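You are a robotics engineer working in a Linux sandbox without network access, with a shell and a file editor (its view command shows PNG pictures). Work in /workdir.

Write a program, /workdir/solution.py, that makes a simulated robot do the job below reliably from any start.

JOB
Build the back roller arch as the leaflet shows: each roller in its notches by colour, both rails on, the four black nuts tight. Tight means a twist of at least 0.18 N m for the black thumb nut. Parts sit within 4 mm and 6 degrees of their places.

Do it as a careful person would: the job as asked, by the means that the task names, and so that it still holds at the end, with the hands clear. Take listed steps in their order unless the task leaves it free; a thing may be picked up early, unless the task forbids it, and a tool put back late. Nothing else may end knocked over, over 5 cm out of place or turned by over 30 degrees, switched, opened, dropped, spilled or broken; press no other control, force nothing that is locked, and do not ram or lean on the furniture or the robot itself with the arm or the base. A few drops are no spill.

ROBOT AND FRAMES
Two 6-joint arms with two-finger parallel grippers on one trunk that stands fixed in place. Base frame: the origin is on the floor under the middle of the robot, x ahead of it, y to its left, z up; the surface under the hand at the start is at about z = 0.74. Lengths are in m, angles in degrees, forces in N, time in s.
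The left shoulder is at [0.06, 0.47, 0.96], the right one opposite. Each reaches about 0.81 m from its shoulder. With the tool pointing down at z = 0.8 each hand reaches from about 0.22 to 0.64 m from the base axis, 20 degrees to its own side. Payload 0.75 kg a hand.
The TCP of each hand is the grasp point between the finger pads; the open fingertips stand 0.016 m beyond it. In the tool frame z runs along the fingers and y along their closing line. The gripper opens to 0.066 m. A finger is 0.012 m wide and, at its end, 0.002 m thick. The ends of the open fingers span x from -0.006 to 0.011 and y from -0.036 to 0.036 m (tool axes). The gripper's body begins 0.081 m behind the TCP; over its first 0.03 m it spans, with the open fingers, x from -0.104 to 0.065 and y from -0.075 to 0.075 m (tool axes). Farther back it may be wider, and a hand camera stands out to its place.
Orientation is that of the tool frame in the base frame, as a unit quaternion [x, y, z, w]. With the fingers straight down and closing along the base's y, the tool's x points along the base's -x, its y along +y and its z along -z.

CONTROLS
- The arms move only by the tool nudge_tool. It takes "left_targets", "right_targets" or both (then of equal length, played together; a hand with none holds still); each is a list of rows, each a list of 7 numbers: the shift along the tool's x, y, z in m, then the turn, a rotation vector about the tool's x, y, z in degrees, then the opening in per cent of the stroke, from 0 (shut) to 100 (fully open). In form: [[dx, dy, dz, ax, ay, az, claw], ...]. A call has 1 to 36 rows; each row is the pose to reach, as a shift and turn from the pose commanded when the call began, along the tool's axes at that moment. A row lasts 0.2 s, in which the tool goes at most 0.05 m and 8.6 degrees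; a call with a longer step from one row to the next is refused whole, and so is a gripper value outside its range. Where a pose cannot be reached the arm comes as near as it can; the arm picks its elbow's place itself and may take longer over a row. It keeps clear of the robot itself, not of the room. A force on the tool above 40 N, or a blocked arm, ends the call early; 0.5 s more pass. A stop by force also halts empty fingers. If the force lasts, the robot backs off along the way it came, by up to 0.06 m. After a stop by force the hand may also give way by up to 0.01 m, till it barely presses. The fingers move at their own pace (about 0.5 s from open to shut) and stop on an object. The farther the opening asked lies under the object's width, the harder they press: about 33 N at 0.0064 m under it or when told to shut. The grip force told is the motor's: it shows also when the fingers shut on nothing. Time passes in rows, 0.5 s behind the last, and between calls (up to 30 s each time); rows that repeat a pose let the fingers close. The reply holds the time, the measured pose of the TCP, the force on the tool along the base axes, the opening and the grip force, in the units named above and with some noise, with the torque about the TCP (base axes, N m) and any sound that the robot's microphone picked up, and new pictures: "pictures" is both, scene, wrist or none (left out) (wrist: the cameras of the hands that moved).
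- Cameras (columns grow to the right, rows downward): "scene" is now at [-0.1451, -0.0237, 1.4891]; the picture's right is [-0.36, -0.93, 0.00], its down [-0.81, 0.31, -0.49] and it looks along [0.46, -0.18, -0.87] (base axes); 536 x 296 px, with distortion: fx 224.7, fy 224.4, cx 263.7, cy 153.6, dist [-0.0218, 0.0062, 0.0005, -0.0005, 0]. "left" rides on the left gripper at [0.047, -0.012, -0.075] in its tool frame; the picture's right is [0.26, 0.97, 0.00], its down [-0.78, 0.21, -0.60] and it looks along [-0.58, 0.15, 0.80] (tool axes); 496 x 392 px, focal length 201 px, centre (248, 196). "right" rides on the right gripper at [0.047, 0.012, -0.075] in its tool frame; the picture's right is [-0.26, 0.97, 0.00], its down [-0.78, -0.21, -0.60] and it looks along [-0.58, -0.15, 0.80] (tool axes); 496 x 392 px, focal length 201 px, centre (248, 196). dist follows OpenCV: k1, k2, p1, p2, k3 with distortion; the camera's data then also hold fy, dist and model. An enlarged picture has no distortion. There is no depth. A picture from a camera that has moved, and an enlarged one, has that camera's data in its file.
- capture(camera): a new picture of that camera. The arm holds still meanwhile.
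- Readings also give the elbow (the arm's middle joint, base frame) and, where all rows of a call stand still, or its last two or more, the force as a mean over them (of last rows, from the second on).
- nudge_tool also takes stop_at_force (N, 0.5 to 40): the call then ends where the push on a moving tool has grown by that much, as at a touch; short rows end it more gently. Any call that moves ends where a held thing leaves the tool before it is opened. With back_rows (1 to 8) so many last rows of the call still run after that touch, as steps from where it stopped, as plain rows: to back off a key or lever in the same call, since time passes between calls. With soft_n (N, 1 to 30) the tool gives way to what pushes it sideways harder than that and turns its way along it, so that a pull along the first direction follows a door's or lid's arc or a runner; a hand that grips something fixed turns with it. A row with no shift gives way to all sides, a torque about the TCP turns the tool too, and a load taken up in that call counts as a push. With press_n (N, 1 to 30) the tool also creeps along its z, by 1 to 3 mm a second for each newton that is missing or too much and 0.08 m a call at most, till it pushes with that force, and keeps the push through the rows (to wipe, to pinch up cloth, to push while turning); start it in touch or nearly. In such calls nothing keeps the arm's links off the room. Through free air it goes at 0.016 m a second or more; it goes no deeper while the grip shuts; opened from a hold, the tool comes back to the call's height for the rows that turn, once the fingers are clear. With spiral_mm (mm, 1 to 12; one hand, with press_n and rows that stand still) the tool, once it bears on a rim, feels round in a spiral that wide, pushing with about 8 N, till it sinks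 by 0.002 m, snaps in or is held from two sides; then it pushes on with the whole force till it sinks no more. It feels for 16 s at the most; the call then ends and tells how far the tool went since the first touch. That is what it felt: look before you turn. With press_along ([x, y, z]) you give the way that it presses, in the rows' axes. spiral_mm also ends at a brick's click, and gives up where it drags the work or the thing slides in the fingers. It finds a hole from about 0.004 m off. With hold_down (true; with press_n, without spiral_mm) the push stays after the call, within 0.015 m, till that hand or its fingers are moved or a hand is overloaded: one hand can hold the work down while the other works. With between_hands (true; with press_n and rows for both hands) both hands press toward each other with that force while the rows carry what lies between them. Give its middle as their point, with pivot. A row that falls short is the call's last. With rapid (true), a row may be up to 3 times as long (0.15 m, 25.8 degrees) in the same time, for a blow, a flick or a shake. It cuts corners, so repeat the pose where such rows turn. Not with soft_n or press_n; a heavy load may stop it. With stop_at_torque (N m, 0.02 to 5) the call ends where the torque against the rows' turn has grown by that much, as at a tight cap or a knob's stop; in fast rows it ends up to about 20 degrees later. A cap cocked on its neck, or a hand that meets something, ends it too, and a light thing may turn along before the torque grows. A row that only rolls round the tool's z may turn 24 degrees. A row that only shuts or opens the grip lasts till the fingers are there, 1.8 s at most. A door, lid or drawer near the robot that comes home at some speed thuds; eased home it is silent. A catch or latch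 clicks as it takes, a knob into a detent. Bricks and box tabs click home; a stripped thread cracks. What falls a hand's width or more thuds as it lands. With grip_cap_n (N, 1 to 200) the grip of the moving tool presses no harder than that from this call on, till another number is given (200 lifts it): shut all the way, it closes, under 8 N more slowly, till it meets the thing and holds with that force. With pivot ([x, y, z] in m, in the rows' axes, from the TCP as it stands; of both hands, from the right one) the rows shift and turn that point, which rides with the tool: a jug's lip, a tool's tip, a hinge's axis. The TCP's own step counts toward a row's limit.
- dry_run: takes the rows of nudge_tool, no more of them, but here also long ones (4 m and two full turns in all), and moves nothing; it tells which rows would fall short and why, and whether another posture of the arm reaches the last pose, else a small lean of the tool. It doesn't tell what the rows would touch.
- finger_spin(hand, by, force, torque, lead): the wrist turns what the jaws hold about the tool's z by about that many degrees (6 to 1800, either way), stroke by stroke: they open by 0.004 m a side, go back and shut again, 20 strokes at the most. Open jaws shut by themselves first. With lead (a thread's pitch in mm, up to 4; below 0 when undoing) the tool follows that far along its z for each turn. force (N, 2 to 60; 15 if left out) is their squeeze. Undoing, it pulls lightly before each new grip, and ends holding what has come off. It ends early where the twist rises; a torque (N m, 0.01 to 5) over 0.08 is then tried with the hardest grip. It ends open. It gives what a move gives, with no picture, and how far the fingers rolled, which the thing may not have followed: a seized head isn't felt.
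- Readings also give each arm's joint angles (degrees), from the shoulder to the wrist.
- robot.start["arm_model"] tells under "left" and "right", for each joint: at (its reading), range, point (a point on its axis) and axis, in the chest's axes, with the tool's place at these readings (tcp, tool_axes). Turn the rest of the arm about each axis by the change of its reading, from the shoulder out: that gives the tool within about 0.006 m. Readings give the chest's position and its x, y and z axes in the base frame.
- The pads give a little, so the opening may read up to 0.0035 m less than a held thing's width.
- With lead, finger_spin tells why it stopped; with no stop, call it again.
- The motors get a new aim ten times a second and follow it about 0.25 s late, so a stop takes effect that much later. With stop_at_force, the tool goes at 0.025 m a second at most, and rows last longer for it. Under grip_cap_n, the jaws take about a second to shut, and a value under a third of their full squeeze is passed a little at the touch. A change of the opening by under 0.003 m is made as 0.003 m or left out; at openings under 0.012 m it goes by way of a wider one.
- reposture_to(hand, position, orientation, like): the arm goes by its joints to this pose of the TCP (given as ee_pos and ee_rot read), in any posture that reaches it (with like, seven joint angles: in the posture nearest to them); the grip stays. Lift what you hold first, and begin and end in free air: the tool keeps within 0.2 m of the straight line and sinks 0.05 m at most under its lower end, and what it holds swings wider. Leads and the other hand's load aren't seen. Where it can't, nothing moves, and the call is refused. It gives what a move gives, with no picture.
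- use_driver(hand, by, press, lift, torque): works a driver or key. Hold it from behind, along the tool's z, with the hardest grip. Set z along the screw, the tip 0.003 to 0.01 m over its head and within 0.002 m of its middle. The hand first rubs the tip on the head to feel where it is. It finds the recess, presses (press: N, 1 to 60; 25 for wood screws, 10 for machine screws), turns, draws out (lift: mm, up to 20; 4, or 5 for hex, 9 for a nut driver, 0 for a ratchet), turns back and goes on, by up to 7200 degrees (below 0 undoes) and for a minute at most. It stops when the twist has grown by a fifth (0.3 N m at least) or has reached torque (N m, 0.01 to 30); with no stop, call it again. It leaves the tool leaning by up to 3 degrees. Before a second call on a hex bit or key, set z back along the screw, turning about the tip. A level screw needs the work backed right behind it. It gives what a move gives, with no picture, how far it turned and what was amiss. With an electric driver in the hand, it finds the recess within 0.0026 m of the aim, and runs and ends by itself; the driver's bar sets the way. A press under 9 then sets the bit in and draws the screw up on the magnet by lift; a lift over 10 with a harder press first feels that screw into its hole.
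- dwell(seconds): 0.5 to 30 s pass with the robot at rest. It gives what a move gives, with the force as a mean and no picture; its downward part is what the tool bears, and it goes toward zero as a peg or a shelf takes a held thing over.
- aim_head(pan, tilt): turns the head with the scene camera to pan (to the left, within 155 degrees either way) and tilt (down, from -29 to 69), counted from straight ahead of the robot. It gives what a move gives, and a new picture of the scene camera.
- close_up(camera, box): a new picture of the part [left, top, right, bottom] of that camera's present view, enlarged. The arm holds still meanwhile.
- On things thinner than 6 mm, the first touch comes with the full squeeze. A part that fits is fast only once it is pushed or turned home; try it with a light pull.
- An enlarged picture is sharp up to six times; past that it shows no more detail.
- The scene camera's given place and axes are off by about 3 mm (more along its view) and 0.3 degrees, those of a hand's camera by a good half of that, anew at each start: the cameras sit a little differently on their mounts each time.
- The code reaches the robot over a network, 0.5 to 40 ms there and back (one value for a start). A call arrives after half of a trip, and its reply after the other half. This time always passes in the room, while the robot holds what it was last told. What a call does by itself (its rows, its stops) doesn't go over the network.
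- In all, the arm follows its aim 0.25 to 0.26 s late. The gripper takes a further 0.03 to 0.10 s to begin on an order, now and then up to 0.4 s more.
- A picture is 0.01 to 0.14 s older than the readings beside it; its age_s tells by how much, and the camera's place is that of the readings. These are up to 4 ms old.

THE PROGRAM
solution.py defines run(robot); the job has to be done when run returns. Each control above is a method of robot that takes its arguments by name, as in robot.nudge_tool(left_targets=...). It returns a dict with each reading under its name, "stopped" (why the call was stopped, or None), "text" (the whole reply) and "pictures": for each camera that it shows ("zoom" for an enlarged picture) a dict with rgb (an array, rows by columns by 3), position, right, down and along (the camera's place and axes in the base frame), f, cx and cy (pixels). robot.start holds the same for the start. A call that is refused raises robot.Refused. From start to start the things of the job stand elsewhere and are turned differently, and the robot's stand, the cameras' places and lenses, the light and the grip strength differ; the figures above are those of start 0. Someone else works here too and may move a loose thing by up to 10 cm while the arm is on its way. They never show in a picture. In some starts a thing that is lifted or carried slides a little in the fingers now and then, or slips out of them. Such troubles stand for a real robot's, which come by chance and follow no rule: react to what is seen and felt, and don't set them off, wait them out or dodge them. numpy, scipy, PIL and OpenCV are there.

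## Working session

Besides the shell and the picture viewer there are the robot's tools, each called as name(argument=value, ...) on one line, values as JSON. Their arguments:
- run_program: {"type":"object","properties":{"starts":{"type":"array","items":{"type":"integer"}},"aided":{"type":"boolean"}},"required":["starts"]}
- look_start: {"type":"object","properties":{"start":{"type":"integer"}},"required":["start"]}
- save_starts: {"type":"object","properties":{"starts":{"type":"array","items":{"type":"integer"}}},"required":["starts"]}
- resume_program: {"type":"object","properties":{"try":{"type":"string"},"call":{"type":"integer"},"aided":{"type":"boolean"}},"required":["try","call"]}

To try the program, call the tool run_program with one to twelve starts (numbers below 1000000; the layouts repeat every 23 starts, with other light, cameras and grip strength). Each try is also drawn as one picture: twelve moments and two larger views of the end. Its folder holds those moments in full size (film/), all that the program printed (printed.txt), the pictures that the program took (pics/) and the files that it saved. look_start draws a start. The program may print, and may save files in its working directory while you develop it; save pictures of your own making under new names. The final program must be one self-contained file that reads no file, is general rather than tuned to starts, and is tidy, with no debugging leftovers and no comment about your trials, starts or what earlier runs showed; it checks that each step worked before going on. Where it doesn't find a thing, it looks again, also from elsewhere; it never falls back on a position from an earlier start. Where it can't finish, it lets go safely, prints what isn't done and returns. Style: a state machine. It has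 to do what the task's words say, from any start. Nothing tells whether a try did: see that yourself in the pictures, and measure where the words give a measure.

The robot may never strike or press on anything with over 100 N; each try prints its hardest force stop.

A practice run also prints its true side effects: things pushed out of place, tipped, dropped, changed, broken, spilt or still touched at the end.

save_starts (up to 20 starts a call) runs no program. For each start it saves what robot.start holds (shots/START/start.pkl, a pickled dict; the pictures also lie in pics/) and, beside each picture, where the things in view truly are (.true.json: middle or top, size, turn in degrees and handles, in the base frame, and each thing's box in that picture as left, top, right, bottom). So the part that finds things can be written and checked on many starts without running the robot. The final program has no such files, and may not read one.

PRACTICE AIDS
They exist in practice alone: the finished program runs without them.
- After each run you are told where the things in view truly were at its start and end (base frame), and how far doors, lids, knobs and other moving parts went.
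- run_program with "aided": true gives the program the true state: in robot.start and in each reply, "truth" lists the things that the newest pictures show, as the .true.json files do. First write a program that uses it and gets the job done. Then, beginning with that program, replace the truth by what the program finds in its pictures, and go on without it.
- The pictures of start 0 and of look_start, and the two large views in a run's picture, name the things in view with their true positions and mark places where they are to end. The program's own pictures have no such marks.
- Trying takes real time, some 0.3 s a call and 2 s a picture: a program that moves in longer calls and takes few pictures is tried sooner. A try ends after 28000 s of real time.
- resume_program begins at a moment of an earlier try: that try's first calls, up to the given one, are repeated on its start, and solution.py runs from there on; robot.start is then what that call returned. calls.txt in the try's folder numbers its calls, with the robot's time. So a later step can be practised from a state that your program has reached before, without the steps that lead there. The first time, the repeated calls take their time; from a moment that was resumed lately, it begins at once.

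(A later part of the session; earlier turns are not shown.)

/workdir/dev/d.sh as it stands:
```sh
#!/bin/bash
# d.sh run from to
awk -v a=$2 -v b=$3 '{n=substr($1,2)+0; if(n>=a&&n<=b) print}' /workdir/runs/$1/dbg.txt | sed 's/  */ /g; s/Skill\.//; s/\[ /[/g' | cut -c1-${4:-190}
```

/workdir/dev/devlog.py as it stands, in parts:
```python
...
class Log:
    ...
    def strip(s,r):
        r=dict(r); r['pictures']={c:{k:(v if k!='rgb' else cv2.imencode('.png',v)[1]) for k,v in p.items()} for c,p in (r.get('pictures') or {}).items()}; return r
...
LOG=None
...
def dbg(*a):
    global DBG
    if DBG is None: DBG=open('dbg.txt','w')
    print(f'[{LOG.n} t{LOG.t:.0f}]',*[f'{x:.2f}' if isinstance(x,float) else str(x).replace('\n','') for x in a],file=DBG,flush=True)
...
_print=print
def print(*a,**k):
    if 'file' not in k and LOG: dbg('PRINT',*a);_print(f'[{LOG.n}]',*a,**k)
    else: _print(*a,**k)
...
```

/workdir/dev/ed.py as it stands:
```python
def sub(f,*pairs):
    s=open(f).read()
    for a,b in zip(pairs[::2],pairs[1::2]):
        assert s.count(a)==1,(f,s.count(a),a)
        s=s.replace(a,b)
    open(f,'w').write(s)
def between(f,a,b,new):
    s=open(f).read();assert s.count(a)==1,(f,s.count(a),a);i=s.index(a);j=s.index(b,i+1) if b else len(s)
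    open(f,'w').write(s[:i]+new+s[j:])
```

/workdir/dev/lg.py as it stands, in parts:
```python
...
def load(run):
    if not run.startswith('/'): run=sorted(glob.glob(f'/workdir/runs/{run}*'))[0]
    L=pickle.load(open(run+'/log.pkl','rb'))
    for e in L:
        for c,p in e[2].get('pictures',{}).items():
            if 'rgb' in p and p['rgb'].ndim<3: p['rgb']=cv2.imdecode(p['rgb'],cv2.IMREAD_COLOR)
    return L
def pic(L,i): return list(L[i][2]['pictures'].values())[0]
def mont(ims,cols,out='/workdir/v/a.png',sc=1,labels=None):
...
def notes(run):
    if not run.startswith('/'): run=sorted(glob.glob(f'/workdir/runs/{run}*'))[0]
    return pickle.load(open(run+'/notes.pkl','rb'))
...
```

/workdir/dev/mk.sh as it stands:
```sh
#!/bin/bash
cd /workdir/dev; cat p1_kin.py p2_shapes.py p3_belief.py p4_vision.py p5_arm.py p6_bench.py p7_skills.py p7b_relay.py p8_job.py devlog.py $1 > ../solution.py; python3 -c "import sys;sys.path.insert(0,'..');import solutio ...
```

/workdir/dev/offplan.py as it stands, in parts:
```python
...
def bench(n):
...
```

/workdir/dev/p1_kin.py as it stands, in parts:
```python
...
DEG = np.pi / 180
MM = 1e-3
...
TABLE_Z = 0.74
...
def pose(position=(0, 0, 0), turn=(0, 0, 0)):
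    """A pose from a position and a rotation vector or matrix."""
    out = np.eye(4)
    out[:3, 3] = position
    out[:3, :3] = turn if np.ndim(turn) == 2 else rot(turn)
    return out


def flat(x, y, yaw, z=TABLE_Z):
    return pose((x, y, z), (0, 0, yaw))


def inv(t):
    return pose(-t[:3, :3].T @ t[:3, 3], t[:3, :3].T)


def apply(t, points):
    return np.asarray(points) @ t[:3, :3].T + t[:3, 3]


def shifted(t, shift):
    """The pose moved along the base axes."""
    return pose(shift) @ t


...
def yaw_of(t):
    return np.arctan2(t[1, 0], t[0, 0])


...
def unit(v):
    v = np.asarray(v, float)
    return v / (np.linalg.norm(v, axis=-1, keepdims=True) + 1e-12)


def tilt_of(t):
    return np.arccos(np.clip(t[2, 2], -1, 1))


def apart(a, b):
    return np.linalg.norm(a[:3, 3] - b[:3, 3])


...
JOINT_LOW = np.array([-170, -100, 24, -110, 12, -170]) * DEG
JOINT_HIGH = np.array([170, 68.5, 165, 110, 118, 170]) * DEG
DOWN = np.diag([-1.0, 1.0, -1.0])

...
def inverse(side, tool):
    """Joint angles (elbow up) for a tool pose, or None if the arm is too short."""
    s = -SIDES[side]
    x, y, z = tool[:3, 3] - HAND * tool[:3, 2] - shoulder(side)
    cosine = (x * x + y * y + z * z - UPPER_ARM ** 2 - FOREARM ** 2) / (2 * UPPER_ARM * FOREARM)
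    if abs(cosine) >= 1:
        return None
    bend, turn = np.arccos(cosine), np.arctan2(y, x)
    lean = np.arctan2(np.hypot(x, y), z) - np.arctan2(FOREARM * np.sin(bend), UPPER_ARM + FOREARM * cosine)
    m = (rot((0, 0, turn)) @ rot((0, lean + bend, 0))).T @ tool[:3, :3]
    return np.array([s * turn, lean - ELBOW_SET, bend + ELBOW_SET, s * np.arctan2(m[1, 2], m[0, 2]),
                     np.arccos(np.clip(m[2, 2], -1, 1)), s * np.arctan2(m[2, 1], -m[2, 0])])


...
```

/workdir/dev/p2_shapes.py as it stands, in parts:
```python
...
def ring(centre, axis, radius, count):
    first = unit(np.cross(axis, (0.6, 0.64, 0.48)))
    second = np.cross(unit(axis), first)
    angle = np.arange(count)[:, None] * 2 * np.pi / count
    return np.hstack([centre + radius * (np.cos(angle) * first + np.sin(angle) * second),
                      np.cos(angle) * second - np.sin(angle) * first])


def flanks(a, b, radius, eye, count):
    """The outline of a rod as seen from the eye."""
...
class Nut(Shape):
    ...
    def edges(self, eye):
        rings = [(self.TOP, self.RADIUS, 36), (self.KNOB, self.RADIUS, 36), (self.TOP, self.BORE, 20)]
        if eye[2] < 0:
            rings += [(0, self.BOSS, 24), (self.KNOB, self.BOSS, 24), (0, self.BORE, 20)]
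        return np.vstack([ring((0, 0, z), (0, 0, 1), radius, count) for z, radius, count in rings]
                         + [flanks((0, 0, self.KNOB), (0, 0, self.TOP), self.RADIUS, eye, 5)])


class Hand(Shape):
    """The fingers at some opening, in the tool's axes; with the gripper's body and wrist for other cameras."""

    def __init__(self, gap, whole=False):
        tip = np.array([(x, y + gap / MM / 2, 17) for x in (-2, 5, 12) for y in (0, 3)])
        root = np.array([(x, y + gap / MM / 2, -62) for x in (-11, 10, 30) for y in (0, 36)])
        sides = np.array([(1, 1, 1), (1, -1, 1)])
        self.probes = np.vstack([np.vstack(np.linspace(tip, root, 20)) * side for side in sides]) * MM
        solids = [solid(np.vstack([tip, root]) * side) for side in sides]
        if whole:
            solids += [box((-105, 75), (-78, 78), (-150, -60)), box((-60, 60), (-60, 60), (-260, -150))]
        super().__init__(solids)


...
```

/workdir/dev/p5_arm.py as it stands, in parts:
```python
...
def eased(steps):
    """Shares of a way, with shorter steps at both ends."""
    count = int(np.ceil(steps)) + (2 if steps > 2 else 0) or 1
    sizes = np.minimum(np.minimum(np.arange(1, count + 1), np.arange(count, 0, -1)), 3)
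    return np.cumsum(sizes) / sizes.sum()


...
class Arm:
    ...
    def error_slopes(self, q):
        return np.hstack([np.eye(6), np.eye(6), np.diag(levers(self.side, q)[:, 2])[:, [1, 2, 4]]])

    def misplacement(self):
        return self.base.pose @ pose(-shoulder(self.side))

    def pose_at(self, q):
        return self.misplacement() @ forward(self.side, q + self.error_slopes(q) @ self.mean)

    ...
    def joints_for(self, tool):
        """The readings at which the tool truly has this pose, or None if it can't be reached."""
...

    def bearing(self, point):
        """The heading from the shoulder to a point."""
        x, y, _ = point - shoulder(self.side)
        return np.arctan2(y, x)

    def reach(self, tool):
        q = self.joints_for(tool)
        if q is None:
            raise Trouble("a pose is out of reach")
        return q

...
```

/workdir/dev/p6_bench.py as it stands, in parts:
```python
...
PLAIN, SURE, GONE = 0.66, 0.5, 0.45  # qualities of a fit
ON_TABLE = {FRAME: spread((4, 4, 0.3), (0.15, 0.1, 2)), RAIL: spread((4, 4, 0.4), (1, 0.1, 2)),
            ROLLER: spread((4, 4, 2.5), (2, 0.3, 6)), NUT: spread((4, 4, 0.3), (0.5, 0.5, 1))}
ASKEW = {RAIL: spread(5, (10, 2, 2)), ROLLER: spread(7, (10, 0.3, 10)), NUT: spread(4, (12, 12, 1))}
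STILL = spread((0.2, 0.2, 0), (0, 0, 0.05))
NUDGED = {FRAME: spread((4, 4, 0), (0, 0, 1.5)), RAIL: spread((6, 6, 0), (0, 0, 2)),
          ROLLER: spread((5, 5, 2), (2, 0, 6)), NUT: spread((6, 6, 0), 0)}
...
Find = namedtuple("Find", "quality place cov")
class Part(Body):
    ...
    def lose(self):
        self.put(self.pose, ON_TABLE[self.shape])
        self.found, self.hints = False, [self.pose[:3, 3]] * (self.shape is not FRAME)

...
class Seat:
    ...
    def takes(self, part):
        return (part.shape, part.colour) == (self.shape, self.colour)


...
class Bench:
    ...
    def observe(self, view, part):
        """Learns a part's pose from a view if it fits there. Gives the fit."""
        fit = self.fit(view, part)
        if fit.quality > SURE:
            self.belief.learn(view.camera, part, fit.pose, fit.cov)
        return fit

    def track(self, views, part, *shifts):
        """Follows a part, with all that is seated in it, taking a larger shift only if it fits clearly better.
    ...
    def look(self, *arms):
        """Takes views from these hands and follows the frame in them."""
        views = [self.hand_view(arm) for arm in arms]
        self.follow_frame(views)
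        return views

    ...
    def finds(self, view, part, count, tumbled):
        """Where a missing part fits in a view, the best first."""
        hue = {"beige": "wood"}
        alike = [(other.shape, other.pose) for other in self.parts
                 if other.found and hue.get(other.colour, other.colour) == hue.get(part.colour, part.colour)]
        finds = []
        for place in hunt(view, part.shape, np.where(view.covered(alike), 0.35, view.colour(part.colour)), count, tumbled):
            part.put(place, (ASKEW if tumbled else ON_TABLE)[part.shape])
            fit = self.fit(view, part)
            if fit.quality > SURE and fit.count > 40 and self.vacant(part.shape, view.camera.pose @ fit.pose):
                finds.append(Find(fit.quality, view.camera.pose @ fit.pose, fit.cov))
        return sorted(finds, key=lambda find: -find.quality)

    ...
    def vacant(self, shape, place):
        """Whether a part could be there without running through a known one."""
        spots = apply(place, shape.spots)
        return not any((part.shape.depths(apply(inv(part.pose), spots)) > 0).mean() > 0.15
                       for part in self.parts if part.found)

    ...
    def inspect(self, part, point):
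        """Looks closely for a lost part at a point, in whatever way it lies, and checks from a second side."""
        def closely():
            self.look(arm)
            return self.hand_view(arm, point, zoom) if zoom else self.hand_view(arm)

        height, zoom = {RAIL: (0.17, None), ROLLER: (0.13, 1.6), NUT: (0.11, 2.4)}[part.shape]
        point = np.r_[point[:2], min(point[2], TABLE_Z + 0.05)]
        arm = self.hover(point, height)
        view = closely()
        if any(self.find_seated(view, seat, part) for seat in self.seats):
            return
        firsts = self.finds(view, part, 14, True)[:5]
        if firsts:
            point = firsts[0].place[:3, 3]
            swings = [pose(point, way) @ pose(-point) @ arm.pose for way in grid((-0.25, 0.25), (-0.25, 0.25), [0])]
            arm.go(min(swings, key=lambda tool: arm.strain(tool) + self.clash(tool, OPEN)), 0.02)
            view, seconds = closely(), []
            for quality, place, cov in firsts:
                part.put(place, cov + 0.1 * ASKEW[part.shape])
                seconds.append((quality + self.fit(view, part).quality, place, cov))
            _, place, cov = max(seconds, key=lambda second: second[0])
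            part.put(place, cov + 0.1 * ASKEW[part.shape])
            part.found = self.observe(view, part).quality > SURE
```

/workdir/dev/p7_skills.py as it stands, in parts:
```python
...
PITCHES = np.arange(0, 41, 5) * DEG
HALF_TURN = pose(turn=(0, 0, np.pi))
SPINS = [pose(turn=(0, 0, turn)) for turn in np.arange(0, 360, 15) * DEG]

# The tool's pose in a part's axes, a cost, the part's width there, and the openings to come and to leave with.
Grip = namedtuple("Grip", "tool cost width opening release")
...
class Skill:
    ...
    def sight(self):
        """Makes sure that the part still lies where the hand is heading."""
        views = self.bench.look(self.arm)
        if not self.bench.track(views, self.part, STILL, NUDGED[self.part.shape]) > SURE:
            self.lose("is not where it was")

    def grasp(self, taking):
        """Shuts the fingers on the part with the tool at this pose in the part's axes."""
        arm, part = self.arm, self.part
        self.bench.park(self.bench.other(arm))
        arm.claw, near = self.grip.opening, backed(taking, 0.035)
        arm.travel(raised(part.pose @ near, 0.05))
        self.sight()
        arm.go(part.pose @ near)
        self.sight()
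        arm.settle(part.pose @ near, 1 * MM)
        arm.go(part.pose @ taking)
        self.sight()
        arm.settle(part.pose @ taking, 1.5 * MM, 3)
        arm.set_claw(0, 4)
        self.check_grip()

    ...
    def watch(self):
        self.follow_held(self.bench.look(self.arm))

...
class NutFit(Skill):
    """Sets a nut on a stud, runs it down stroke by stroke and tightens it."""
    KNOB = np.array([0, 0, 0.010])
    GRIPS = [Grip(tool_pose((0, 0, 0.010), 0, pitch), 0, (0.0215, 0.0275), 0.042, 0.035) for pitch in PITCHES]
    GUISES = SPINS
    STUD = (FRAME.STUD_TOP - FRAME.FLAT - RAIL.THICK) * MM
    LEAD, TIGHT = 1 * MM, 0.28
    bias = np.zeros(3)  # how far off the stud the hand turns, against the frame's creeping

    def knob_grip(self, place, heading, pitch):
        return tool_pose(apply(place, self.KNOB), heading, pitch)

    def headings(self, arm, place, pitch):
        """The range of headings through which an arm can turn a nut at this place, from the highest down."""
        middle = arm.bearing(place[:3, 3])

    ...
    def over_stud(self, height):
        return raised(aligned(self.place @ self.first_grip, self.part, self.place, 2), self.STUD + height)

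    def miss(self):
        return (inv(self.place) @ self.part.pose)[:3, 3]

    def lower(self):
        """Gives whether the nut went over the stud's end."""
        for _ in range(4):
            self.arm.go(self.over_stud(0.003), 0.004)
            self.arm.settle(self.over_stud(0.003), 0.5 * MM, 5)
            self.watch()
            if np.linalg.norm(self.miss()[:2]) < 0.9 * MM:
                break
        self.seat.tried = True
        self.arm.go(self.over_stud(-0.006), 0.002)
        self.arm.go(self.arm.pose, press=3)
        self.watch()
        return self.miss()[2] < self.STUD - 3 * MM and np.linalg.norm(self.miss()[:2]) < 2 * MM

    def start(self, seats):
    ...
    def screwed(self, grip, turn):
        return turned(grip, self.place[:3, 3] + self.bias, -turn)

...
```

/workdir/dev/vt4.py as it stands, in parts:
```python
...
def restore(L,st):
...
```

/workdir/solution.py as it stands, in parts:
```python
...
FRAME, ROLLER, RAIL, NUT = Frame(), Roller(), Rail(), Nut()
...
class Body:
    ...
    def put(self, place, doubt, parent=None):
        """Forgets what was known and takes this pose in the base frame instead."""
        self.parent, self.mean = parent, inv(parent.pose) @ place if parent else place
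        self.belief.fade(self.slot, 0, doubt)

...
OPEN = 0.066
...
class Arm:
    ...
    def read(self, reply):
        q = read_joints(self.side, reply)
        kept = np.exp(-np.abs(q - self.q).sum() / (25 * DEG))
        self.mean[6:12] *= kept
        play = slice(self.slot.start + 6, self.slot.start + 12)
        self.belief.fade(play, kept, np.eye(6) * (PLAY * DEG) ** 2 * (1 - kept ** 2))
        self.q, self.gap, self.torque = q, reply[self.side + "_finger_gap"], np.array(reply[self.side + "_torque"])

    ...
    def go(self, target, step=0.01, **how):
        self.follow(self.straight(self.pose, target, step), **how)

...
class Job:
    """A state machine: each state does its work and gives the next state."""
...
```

```bash
cd /workdir/dev; cp -r p*.py old/ 2>/dev/null; mkdir -p old/v022; cp ../runs/022_start2/solution.py old/v022/; python3 - <<'E'
from ed import *
sub('p1_kin.py',"def flat(x, y, yaw","HALF_TURN = pose(turn=(0, 0, np.pi))\n\n\ndef flat(x, y, yaw")
sub('p7_skills.py',"HALF_TURN = pose(turn=(0, 0, np.pi))\n","")
sub('p6_bench.py',"""            part.put(place, (ASKEW if tumbled else ON_TABLE)[part.shape])
            fit = self.fit(view, part)
            if fit.quality > SURE and fit.count > 40 and self.vacant(part.shape, view.camera.pose @ fit.pose):
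                finds.append(Find(fit.quality, view.camera.pose @ fit.pose, fit.cov))
""","""            reversed_frame = part is self.frame and place[1, 0] < 0
            part.put(place @ HALF_TURN if reversed_frame else place, (ASKEW if tumbled else ON_TABLE)[part.shape])
            fit = self.fit(view, part)
            place = view.camera.pose @ fit.pose
            sunk = max(0, TABLE_Z - 3 * MM - apply(place, part.shape.corners)[:, 2].min())
            if fit.quality > SURE and fit.count > 40 and self.vacant(part.shape, place):
                finds.append(Find(fit.quality - 15 * sunk * tumbled, place, fit.cov))
""")
sub('p7_skills.py',"""        self.arm.go(self.over_stud(-0.006), 0.002)
        self.arm.go(self.arm.pose, press=3)
        self.watch()
        return self.miss()[2] < self.STUD - 3 * MM and np.linalg.norm(self.miss()[:2]) < 2 * MM
""","""        self.arm.go(shifted(self.over_stud(-0.006), -self.drift), 0.002)
        self.arm.go(self.arm.pose, press=3)
        self.watch()
        self.drift = np.clip(self.drift + (self.part.pose - self.place)[:3, 3], -2 * MM, 2 * MM) * (1, 1, 0)
        return self.miss()[2] < self.STUD - 4.8 * MM and np.linalg.norm(self.miss()[:2]) < 2.5 * MM
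""","""    bias = np.zeros(3)  # how""","""    drift = np.zeros(3)  # how far the hand has strayed on its way down to the stud
    bias = np.zeros(3)  # how""")
E
cat >> devlog.py <<'E'
import io,base64,zlib
SHAPES=dict(FRAME=FRAME,ROLLER=ROLLER,RAIL=RAIL,NUT=NUT)
def freeze(job):
    class P(pickle.Pickler):
        def persistent_id(s,o):
            if o is job.robot: return 'robot'
            if isinstance(o,Shape): return next(k for k,v in SHAPES.items() if v is o)
            if isinstance(o,type) and globals().get(o.__name__) is o and o.__name__ not in('Counter',): return 'class '+o.__name__
    f=io.BytesIO();d=dict(job.__dict__,skill=None);ov=job.bench.__dict__.pop('overview',None);P(f).dump(d);job.bench.overview=ov
    return zlib.compress(f.getvalue())
def thaw(robot,blob):
    class U(pickle.Unpickler):
        def persistent_load(s,k): return robot if k=='robot' else globals()[k[6:]] if k.startswith('class ') else SHAPES[k]
    job=Job(robot) if 0 else Job.__new__(Job);job.__dict__=U(io.BytesIO(zlib.decompress(blob))).load()
    return job
_decide=Job.decide
def _dec(s):
    if isinstance(LOG,Log):
        try: LOG.notes.append(('job',LOG.n,freeze(s)))
        except Exception as e: dbg('freeze failed',e)
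    return _decide(s)
Job.decide=_dec
E
cat > res.py <<'E'
"""res.py RUN CALL [extra code file]: builds a solution that resumes from the frozen job at that call"""
import sys,base64,pickle,subprocess
from lg import *
run,call=sys.argv[1],int(sys.argv[2])
N=notes(run);js=[n for n in N if n[0]=='job'];j=[n for n in js if n[1]<=call][-1]
print('job states',[n[1] for n in js],'-> resume at call',j[1])
st=load(run)[0][2]
meta={c:{k:(np.asarray(v).tolist() if k!='rgb' else v.shape) for k,v in p.items() if k in('rgb','f','cx','cy')} for c,p in st['pictures'].items()}
open('x_res.py','w').write(f'''
BLOB={base64.b64encode(j[2])!r}
def main(robot):
    robot.n={j[1]}*0
    robot.start=dict(robot.start,pictures={{c:dict(p,rgb=np.zeros(p['rgb'],np.uint8)) for c,p in {meta!r}.items()}})
    robot.log[0]=('start',{{}},robot.strip(robot.start))
    job=thaw(robot,base64.b64decode(BLOB));job.setbacks=0
    for a in job.bench.arms.values(): a.aim_known=False
    tweak(job)
    job.survey0,job.survey=job.survey,lambda:(job.__dict__.pop('survey'),job.decide)[1]
    job.run();print('t',LOG.t,'cpu',round(time.process_time()))
def tweak(job): pass
'''+(open(sys.argv[3]).read() if len(sys.argv)>3 else ''))
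subprocess.run(['./mk.sh','x_res.py'])
E
./mk.sh
cat > t5.py <<'E'
# make a job state for 022_start2 at call 680 from the state note
from vt4 import *
import offplan
L=load('022_start2');N=notes('022_start2')
st=[n[2] for n in N if n[0]=='state' and n[1]==686][0]
b,v,p=restore(L,st);h=offplan.bench(2)
for a,c in zip(b.parts,h.parts): a.home=c.home
for s in b.seats:
    for q in b.parts[1:]:
        if q.found and q.parent is b.frame and s.takes(q) and apart(q.pose,b.frame.pose@s.place)<.008: s.part,s.done,s.tried=q,True,True
p.found=False;p.hints=[np.array([.536,-.327,.75])]
S._print([(s.name,s.done) for s in b.seats if not s.done],[(q.name,q.found) for q in b.nuts])
for side,a in b.arms.items(): a.read(L[680][2]);a.claw=.035 if side=='right' else OPEN
j=Job.__new__(Job);j.robot=b.robot;j.bench=b;j.skill=None;j.setbacks=0;j.most_done=10;j.shifts=j.draws=5
N.append(('job',680,freeze(j)));pickle.dump(N,open('/workdir/runs/022_start2/notes.pkl','wb'))
E
python3 t5.py; cat > x_t.py <<'E'
def tweak(job): job.decide=lambda:(job.__dict__.pop('decide'),job.survey)[1]
E
python3 res.py 022_start2 680 x_t.py; sed -n 679,682p ../runs/022_start2/calls.txt | cut -c1-150
```

```text
[('far left nut', False), ('far right nut', False)] [('nut', np.True_), ('nut', False), ('nut', np.True_), ('nut', np.True_)]
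job states [680] -> resume at call 680
679 1440.2 s nudge_tool
680 1441.3 s nudge_tool
681 1443.7 s nudge_tool
682 1449.5 s nudge_tool
```

resume_program(try="022_start2", call=681)

```text
start 2: the program ran to its end; ended at 2672 s after 494 calls; force stops 0; side effects: none; picture: runs/023_start2/film.png
truly, at the start (base frame, m): roller frame middle [0.609, -0.108, 0.771], turned -95.0 degrees; beige roller middle [0.411, -0.101, 0.768], turned -86.0 degrees; teal roller middle [0.422, -0.269, 0.768], turned -86.0 degrees; black roller middle [0.404, 0.011, 0.768], turned -86.0 degrees; black roller middle [0.418, -0.213, 0.768], turned -86.0 degrees; teal roller middle [0.407, -0.045, 0.768], turned -86.0 degrees; beige roller middle [0.415, -0.157, 0.768], turned -86.0 degrees; curved keeper rail middle [0.555, 0.1, 0.765], turned 0.0 degrees; curved keeper rail middle [0.535, -0.328, 0.765], turned 0.0 degrees; black thumb nut middle [0.401, 0.152, 0.747], turned 58.0 degrees; black thumb nut middle [0.683, 0.145, 0.747], turned 172.0 degrees; black thumb nut middle [0.432, -0.376, 0.747], turned 68.0 degrees; black thumb nut middle [0.49, -0.427, 0.747], turned -152.0 degrees; ribbed roller rest middle [0.413, -0.129, 0.745], turned -86.0 degrees; blue plug middle [0.385, -0.518, 0.747], turned -90.0 degrees; yellow plug middle [0.42, -0.518, 0.747], turned -90.0 degrees
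truly, at the end (base frame, m): roller frame middle [0.539, -0.097, 0.771], turned -75.0 degrees; beige roller middle [0.506, 0.018, 0.767], turned -75.0 degrees; teal roller middle [0.559, -0.167, 0.784], turned -75.0 degrees; black roller middle [0.534, -0.074, 0.793], turned -74.0 degrees; black roller middle [0.546, -0.121, 0.793], turned -75.0 degrees; teal roller middle [0.521, -0.028, 0.784], turned -75.0 degrees; beige roller middle [0.57, -0.213, 0.767], turned -75.0 degrees; curved keeper rail middle [0.593, -0.083, 0.785], turned -75.0 degrees; curved keeper rail middle [0.485, -0.112, 0.785], turned 106.0 degrees; black thumb nut middle [0.442, 0.047, 0.776], turned -18.0 degrees; black thumb nut middle [0.55, 0.077, 0.776], turned -178.0 degrees; black thumb nut middle [0.637, -0.242, 0.776], turned -92.0 degrees; black thumb nut middle [0.529, -0.271, 0.776], turned 147.0 degrees; blue plug middle [0.385, -0.518, 0.747], turned -90.0 degrees; yellow plug middle [0.42, -0.518, 0.747], turned -90.0 degrees; green plug middle [0.455, -0.518, 0.747], turned -90.0 degrees
[49] Trouble: the nut is not where it was
[77] Trouble: a pose is out of reach
[494] The arch is built.
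[494] t 2671.2 cpu 139
```

```bash
cd /workdir/dev; ./d.sh 023_start2 0 200 200 | grep -v regrip; python3 lg.py 023_start2 "(9,100)" 7 0.38
```

```text
[4 t1452] finds 4 nut [(0.82, [530, -325, 741], 6), (0.8, [520, -319, 753], 7), (0.77, [537, -329, 755], 97), (0.76, [531, -325, 761], 174)]
[5 t1452] finds 5 nut [(0.79, [533, -325, 740], 3), (0.78, [531, -326, 742], 6), (0.76, [535, -327, 757], 178), (0.73, [538, -330, 754], 96)]
[6 t1452] finds 6 nut [(0.83, [536, -327, 756], 177), (0.8, [533, -325, 740], 4), (0.78, [522, -320, 752], 3), (0.77, [521, -319, 773], 176)]
[6 t1452] Bench.look_from_head missing ['nut']
[9 t1464] finds 9 nut [(0.67, [537, -327, 755], 178), (0.64, [536, -328, 756], 178), (0.63, [540, -326, 741], 37), (0.6, [537, -327, 739], 24)]
[12 t1468] Bench.inspect nut [536.05 -327.03 756.08] True [537. -328. 754. 21. 177. 1.] tilt 178
[12 t1468] plan nut right cost 20.37 grip 37 lean 33 146 
[15 t1503] sight nut [0.79 0.66]
[17 t1506] sight nut [0.81 0.66]
[19 t1508] sight nut [0.83 0.71]
[20 t1510] pick nut right 24.60 [535.72 -327.52 755.28]
[22 t1512] follow_held [0.74 0.76] in hand [4.08 0.1 -3.62] d [-0.3 -0.1 0.8 -0.3 3.5 -0.1] miss [0.]
[25 t1522] follow_held [0.89 0.75] in hand [4.17 0.16 -3.71] d [-0. 0. -0.2 0.4 0. 0. ] miss [0.]
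[27 t1524] follow_held [0.78 0.75] in hand [4.26 0.17 -3.82] d [0. 0. -0.1 0.1 0. 0. ] miss [0.]
[35 t1543] finds 35 nut [(0.82, [531, -313, 755], 80), (0.81, [520, -308, 769], 79), (0.77, [502, -300, 788], 78), (0.75, [532, -331, 753], 89)]
[36 t1543] finds 36 nut [(0.75, [536, -22, 744], 77), (0.73, [533, -313, 753], 80), (0.7, [531, -333, 756], 104), (0.7, [517, -306, 771], 80)]
[37 t1543] finds 37 nut [(0.81, [527, -311, 759], 79), (0.81, [513, -304, 775], 79), (0.71, [530, -330, 756], 91), (0.67, [531, -319, 755], 105)]
[37 t1543] Bench.look_from_head missing ['nut']
[40 t1553] finds 40 nut [(0.71, [532, -330, 755], 83), (0.7, [533, -330, 754], 83), (0.67, [533, -312, 754], 91), (0.67, [532, -312, 755], 91)]
[43 t1558] Bench.inspect nut [527.19 -310.78 759.32] True [531. -330. 755. -19. 117. 116.] tilt 90
[43 t1558] plan nut right cost 9.80 grip 30 lean 15 76 
[45 t1586] sight nut [0.72 0.76]
[47 t1589] sight nut [0.77 0.71]
[49 t1592] PRINT Trouble: the nut is not where it was
[52 t1601] finds 52 nut [(0.84, [521, -308, 767], 78), (0.83, [531, -313, 755], 78), (0.83, [505, -300, 784], 78), (0.76, [532, -331, 753], 92)]
[53 t1601] finds 53 nut [(0.73, [532, -313, 754], 80), (0.7, [508, -301, 782], 79), (0.64, [517, -312, 771], 105), (0.64, [519, -324, 770], 92)]
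[54 t1601] finds 54 nut [(0.72, [532, -313, 754], 82), (0.72, [544, 5, 749], 102), (0.6, [526, -316, 763], 104), (0.59, [514, -310, 777], 104)]
[54 t1601] Bench.look_from_head missing ['nut']
[57 t1612] finds 57 nut [(0.62, [529, -312, 759], 92), (0.62, [532, -312, 755], 92), (0.62, [517, -315, 770], 93), (0.62, [531, -312, 756], 92)]
[60 t1616] Bench.inspect nut [531.78 -312.65 754.33] True [531. -330. 755. -13. 120. 121.] tilt 89
[60 t1616] plan nut right cost 9.94 grip 20 lean 25 64 
[62 t1644] sight nut [0.85 0.72]
[64 t1646] sight nut [0.66 0.7 ]
[67 t1651] sight nut [0.63 0.79]
[68 t1653] pick nut right 24.40 [532.06 -329.95 753.65]
[70 t1655] follow_held [0.73 0.77] in hand [-8.82 -0.06 7.35] d [0.1 -0.4 -2.4 2.8 1.7 0.2] miss [0.]
[72 t1660] follow_held [0.77 0.91] in hand [-8.74 -0.04 7.57] d [0. -0.2 -0. 0.8 0.3 -0. ] miss [0.]
[74 t1663] follow_held [0.79 0.9 ] in hand [-8.72 0.01 7.43] d [-0.1 0.1 0.1 0.3 0.1 -0.1] miss [0.]
[77 t1668] PRINT Trouble: a pose is out of reach
[81 t1679] finds 81 nut [(0.9, [534, -328, 743], 5), (0.9, [534, -329, 743], 5), (0.75, [520, -321, 772], 145), (0.73, [542, -329, 753], 85)]
[82 t1679] finds 82 nut [(0.82, [538, -6, 753], 77), (0.79, [544, 5, 750], 101), (0.73, [536, -329, 750], 36), (0.72, [534, -13, 752], 78)]
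[83 t1679] finds 83 nut [(0.87, [525, -324, 753], 6), (0.75, [542, -332, 744], 44), (0.74, [538, -330, 750], 49), (0.74, [538, -330, 750], 52)]
[83 t1679] Bench.look_from_head missing ['nut']
[86 t1689] finds 86 nut [(0.8, [533, -331, 745], 7), (0.72, [536, -330, 742], 0), (0.57, [536, -330, 752], 52), (0.57, [536, -328, 749], 46)]
[89 t1694] Bench.inspect nut [525.18 -324.35 752.92] True [533. -330. 743. 1. 5. 26.] tilt 5
[89 t1694] plan far right nut right cost 2.28 grip 3 lean 11 16 100
[91 t1702] sight nut [0.71 0.67]
[93 t1705] sight nut [nan 0.77]
[96 t1709] sight nut [nan 0.65]
[97 t1711] pick nut right 24.40 [535. -330.54 742.05]
[99 t1713] follow_held [0.68 0.85] in hand [1.03 0.03 12.31] d [1.8 -0.5 -1.7 0.3 0.5 -0. ] miss [-61.1 122.6 -0.2]
[100 t1713] follow_held [0.85 0.69] in hand [1.15 0.07 11.92] d [-0.2 0.1 0.3 0. -0.2 0. ] miss [-61.1 122.7 0.2]
[102 t1718] follow_held [0.76 0.82] in hand [1.18 0.07 12.06] d [0. -0. -0.1 0.1 0. -0. ] miss [-1.4 -0.5 34.3]
[104 t1720] follow_held [0.8 0.83] in hand [1.14 0.09 12.12] d [0.1 0. -0. 0.1 -0. 0. ] miss [0.3 -0.2 19. ]
[111 t1731] follow_held [0.8 0.81] in hand [1.12 0.1 12.16] d [0. 0. -0. 0.1 -0. -0. ] miss [0. 0.6 12.6]
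[114 t1735] follow_held [0.79 0.8 ] in hand [1.1 0.12 12.12] d [0. 0. 0. 0.1 -0. -0. ] miss [0.6 -0.2 5.2]
[115 t1737] !! stopped 115 stopped in row 5 (right hand): the torque grew by the amount asked; the commanded pose is now the measured one
[118 t1741] stroke right 20.00 81.77 120.00
```

View /workdir/v/a.png

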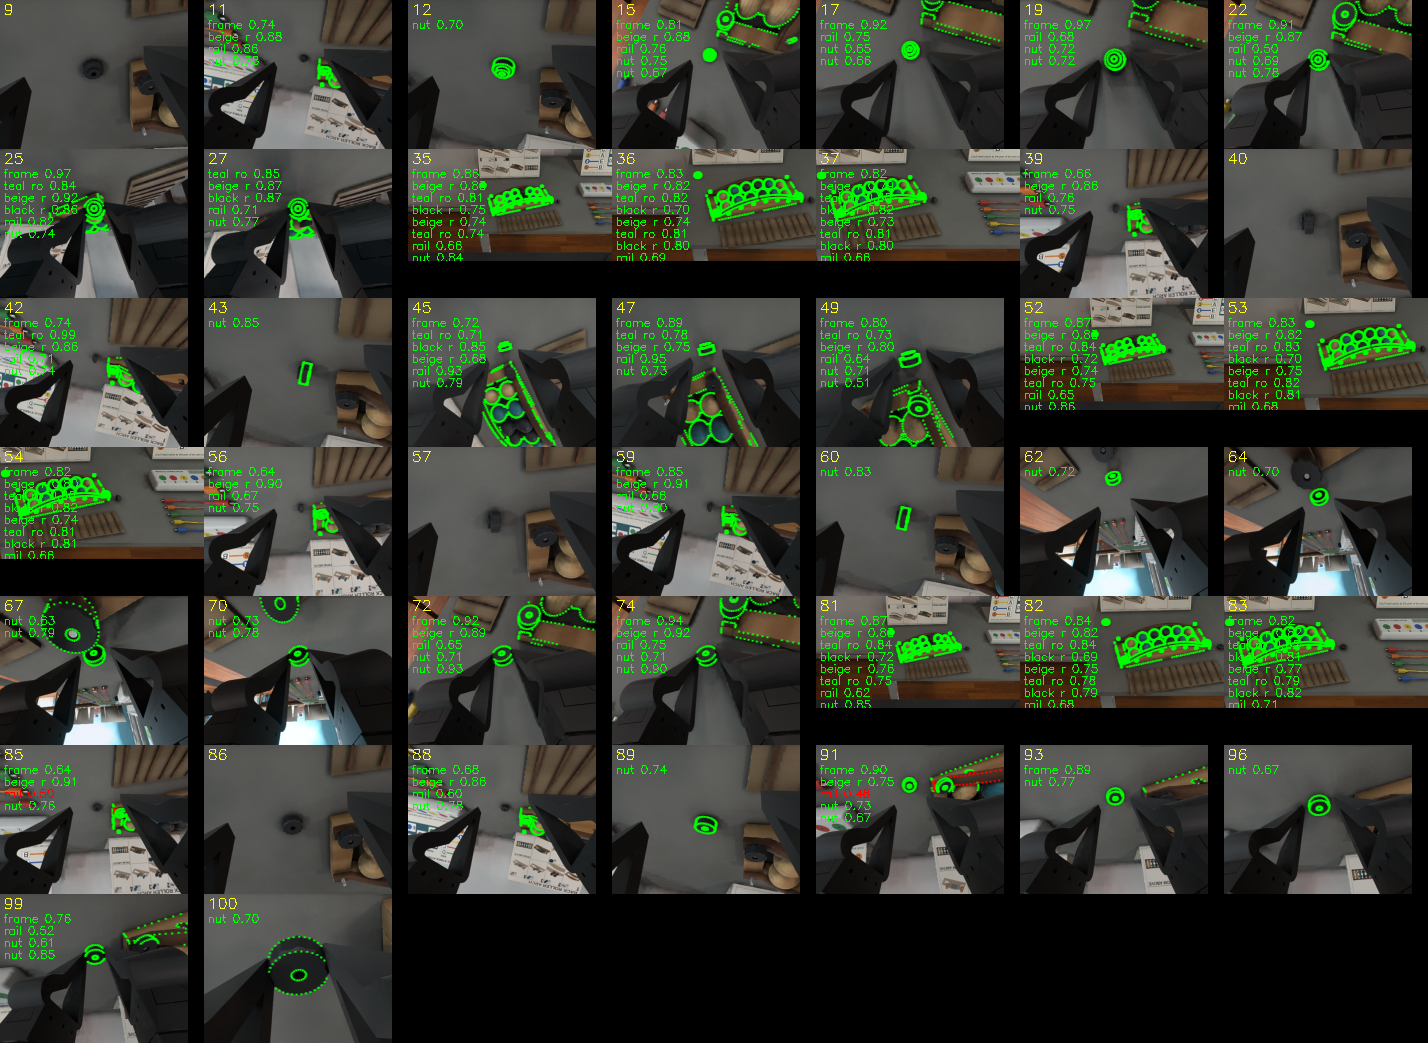

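```bash
cd /workdir/dev; python3 -c "
import pickle;s=pickle.load(open('../shots/2/start.pkl','rb'));m=s['arm_model']['left']
print([j['range'] for j in (m['joints'] if isinstance(m,dict) and 'joints' in m else m.values() if isinstance(m,dict) else m) if isinstance(j,dict) and 'range' in j])"
python3 -c "
from vt4 import *
L=load('023_start2');N=notes('023_start2');ims=[]
for i in (43,47,49,60):
    n=[n for n in N if n[0]=='fit' and n[1]==i and n[2]=='nut'];n=n[-1]
    im=np.clip((pic(L,i)['rgb']/255.)**.6*330,0,255).astype(np.uint8);c=n[5].mean(0).astype(int);h=50
    im=cv2.resize(im[c[1]-h:c[1]+h,c[0]-h:c[0]+h],None,fx=3,fy=3,interpolation=cv2.INTER_CUBIC)
    for u in (n[5]-c+h)*3-.5: cv2.circle(im,(int(u[0]*16),int(u[1]*16)),12,(255,0,0),-1,cv2.LINE_AA,4)
    ims.append(im)
mont(ims,4)
S._print([(n[1:4]) for n in N if n[0] in('track','fit') and n[1]==49 and n[2]=='nut'])"
```

```text
[]
[(49, 'nut', np.float64(0.7115467381325403)), (49, 'nut', np.float64(0.7102078272517273)), (49, 'nut', np.float64(0.4986279416190561)), (49, 'nut', np.float64(0.5120050763468518)), (49, 'nut', np.float64(0.4986279416190561))]
```

View /workdir/v/a.png

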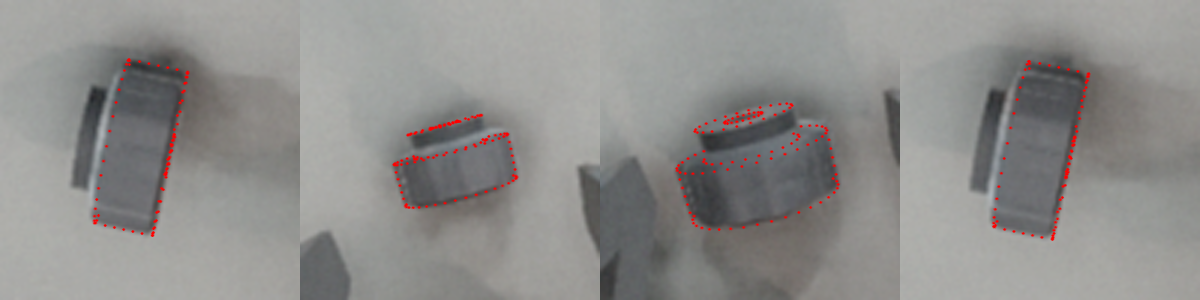

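```bash
cd /workdir/dev; python3 -c "
import pickle;s=pickle.load(open('../shots/2/start.pkl','rb'));m=s['arm_model']['left'];print(str(m)[:900])"; grep -n "joints_for\|inverse(" p*.py mock.py devlog.py
```

```text
{'at': [55.79, 34.24, 0.0, 57.79, 0.07, 89.0, 55.41], 'range': [[-175.0, 175.0], [-104.0, 70.0], [0.0, 0.0], [2.0, 178.0], [-175.0, 175.0], [-105.0, 126.0], [-175.0, 175.0]], 'point': [[0.06, 0.47, -0.048], [0.06, 0.47, 0.0], [0.06, 0.47, 0.0], [0.1826, 0.2897, 0.2145], [0.2949, 0.1244, 0.2074], [0.3511, 0.0417, 0.2039], [0.3499, 0.0432, 0.0992]], 'axis': [[0.0, 0.0, -1.0], [0.827, 0.5622, 0.0], [0.0, 0.0, 0.0], [0.827, 0.5622, 0.0], [-0.5618, 0.8265, 0.0354], [0.827, 0.5622, -0.0012], [0.011, -0.0141, 0.9998]], 'slides': [False, False, False, False, False, False, False], 'tcp': [0.349, 0.0446, 0.0042], 'tool_axes': [[-0.9999, 0.0058, 0.0103], [0.006, 0.9999, 0.0141], [-0.0102, 0.0141, -0.9998]]}
p1_kin.py:162:def inverse(side, tool):
p5_arm.py:79:    def joints_for(self, tool):
p5_arm.py:81:        true = inverse(self.side, inv(self.misplacement()) @ tool)
p5_arm.py:90:        joints = [self.joints_for(tool) for tool in tools]
p5_arm.py:102:        q = self.joints_for(tool)
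p7_skills.py:503:        path = [self.arm.joints_for(self.screwed(grip, span * share)) for share in eased(span / rate)]
```

```bash
cd /workdir/dev; python3 - <<'E'
from ed import *
sub('p1_kin.py','''"""Joint angles (elbow up) for a tool pose, or None if the arm is too short."""''','''"""Joint angles (elbow up) for a tool pose, or for the nearest one if the arm is too short."""''',
"""    if abs(cosine) >= 1:
        return None
""","""    cosine = np.clip(cosine, -1, np.cos(10 * DEG))
""","DOWN = np.diag","JOINT_SLACK = np.array([4, 1, 6, 25, 7, 4]) * DEG  # how far a move may pass the limits that plans keep to\nDOWN = np.diag")
between('p5_arm.py',"    def joints_for(self, tool):","    def bearing(",'''    def joints_for(self, tool):
        """The readings at which the tool truly has this pose."""
        true = inverse(self.side, inv(self.misplacement()) @ tool)
        q = true - self.error_slopes(true) @ self.mean
        return true - self.error_slopes(q) @ self.mean

    def strain(self, *tools):
        """How near the worst of these poses is to the end of the arm's reach: 0 if well within, inf if beyond."""
        joints = np.array([self.joints_for(tool) for tool in tools])
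        room = np.minimum(joints - JOINT_LOW, JOINT_HIGH - joints).min(0) / DEG
        return np.square(np.maximum(0, 1 - room / (5, 5, 24, 12, 12, 12))).sum() if room.min() > 0 else np.inf

''')
sub('p5_arm.py',"""        q = self.joints_for(tool)
        if q is None:
            raise""","""        q = np.clip(self.joints_for(tool), JOINT_LOW - JOINT_SLACK, JOINT_HIGH + JOINT_SLACK)
        if apart(self.pose_at(q), tool) > 0.02:
            raise""")
sub('p7_skills.py',"""        path = [self.arm.joints_for(self.screwed(grip, span * share)) for share in eased(span / rate)]
        path = list(itertools.takewhile(lambda q: q is not None, path)) or [self.arm.q]
""","""        tools = [self.screwed(grip, span * share) for share in eased(span / rate)]
        tools = itertools.takewhile(lambda tool: np.isfinite(self.arm.strain(tool)), tools)
        path = [self.arm.reach(tool) for tool in tools] or [self.arm.q]
""",
'''        views = self.bench.look(self.arm)
        if not self.bench.track(views, self.part, STILL, NUDGED[self.part.shape]) > SURE:
            self.lose("is not where it was")
''','''        if not self.bench.track(self.bench.look(self.arm), self.part, STILL, NUDGED[self.part.shape]) > GONE:
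            self.lose("is not where it was")
''',
"""        arm.go(part.pose @ taking)
        self.sight()
""","""        arm.go(part.pose @ taking)
        self.bench.track(self.bench.look(arm), part, STILL, NUDGED[part.shape])
""")
between('p2_shapes.py',"        rings = [(self.TOP, self.RADIUS, 36)","class Hand(",'''        rings = [(self.TOP, self.RADIUS, 36), (self.KNOB, self.RADIUS, 36), (self.TOP, self.BORE, 20)]
        sides = [flanks((0, 0, self.KNOB), (0, 0, self.TOP), self.RADIUS, eye, 5)]
        if unit(eye)[2] < 0.35:
            rings += [(0, self.BOSS, 24), (self.KNOB, self.BOSS, 24), (0, self.BORE, 20)]
            sides += [flanks((0, 0, 0), (0, 0, self.KNOB), self.BOSS, eye, 3)]
        return np.vstack([ring((0, 0, z), (0, 0, 1), radius, count) for z, radius, count in rings] + sides)


''')
sub('p6_bench.py',"""            part.put(place, cov + 0.1 * ASKEW[part.shape])
            part.found = self.observe(view, part).quality > SURE
""","""            part.put(place, cov + 0.1 * ASKEW[part.shape])
            part.found = self.observe(view, part).quality > SURE
            if part.shape is not ROLLER and tilt_of(part.pose) < 12 * DEG and part.pose[2, 3] < TABLE_Z + 0.007:
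                part.put(flat(*part.pose[:2, 3], yaw_of(part.pose)), ON_TABLE[part.shape])
                self.observe(view, part)
""")
E
./mk.sh; OMP_NUM_THREADS=1 OPENBLAS_NUM_THREADS=1 timeout 560 python3 mock.py "range(23)"
```

```text
0 Dl485/97 OK 20s
1 Dl483/98 OK 20s
2 Dl534/100 fraL5g5(31,31) flnuL6g7(36,36,110) span90 OK 20s
3 Dl519/96 Dr504/91 OK 20s
4 Dl486/97 OK 19s
5 Dr522/80 Dl505/86 T[start>plan>cheapest] T[start>plan>cheapest] T[start>plan>cheapest] T[start>plan>cheapest] T[start>plan>cheapest] T[start>plan>cheapest] T[start>plan>cheapest] T[start>plan>cheapest] T[start>plan>cheapest] Not done: near right nut 23s
6 Dl516/95 Dr506/91 OK 19s
7 Dl513/98 T[start>plan>cheapest] RELAY:nuR6(41,41) OK 25s
8 Dl478/98 OK 20s
9 lbroR6g3(17,17) ltroL5g3(17,44) Dr556/88 Dl540/94 flnuL4g5(26,26,60) span80 OK 20s
10 Dl512/93 OK 20s
11 Dl479/99 flnuL5g7(36,36,120) OK 19s
12 Dl503/103 OK 18s
13 Dl515/93 Dr506/90 OK 19s
14 Dl517/97 Dr504/92 T[start>plan>cheapest] RELAY:nuL6(41,41) OK 25s
15 Dl517/96 Dr505/92 OK 20s
16 Dl509/92 OK 20s
17 rbroR7g5(16,38) Dl550/94 Dr534/89 frnuR5g8(41,41,100) span80 OK 20s
18 Dl515/88 Dr503/84 OK 20s
19 Dr534/82 Dl515/89 T[start>plan>cheapest] RELAY:nuL8(41,41) OK 25s
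20 Dr529/83 Dl520/86 frnuR4g7(36,36,120) T[start>plan>cheapest] RELAY:nuL6(41,41) OK 25s
21 Dl489/100 fraR4g0(6,6) OK 20s
22 Dl490/97 OK 19s
```

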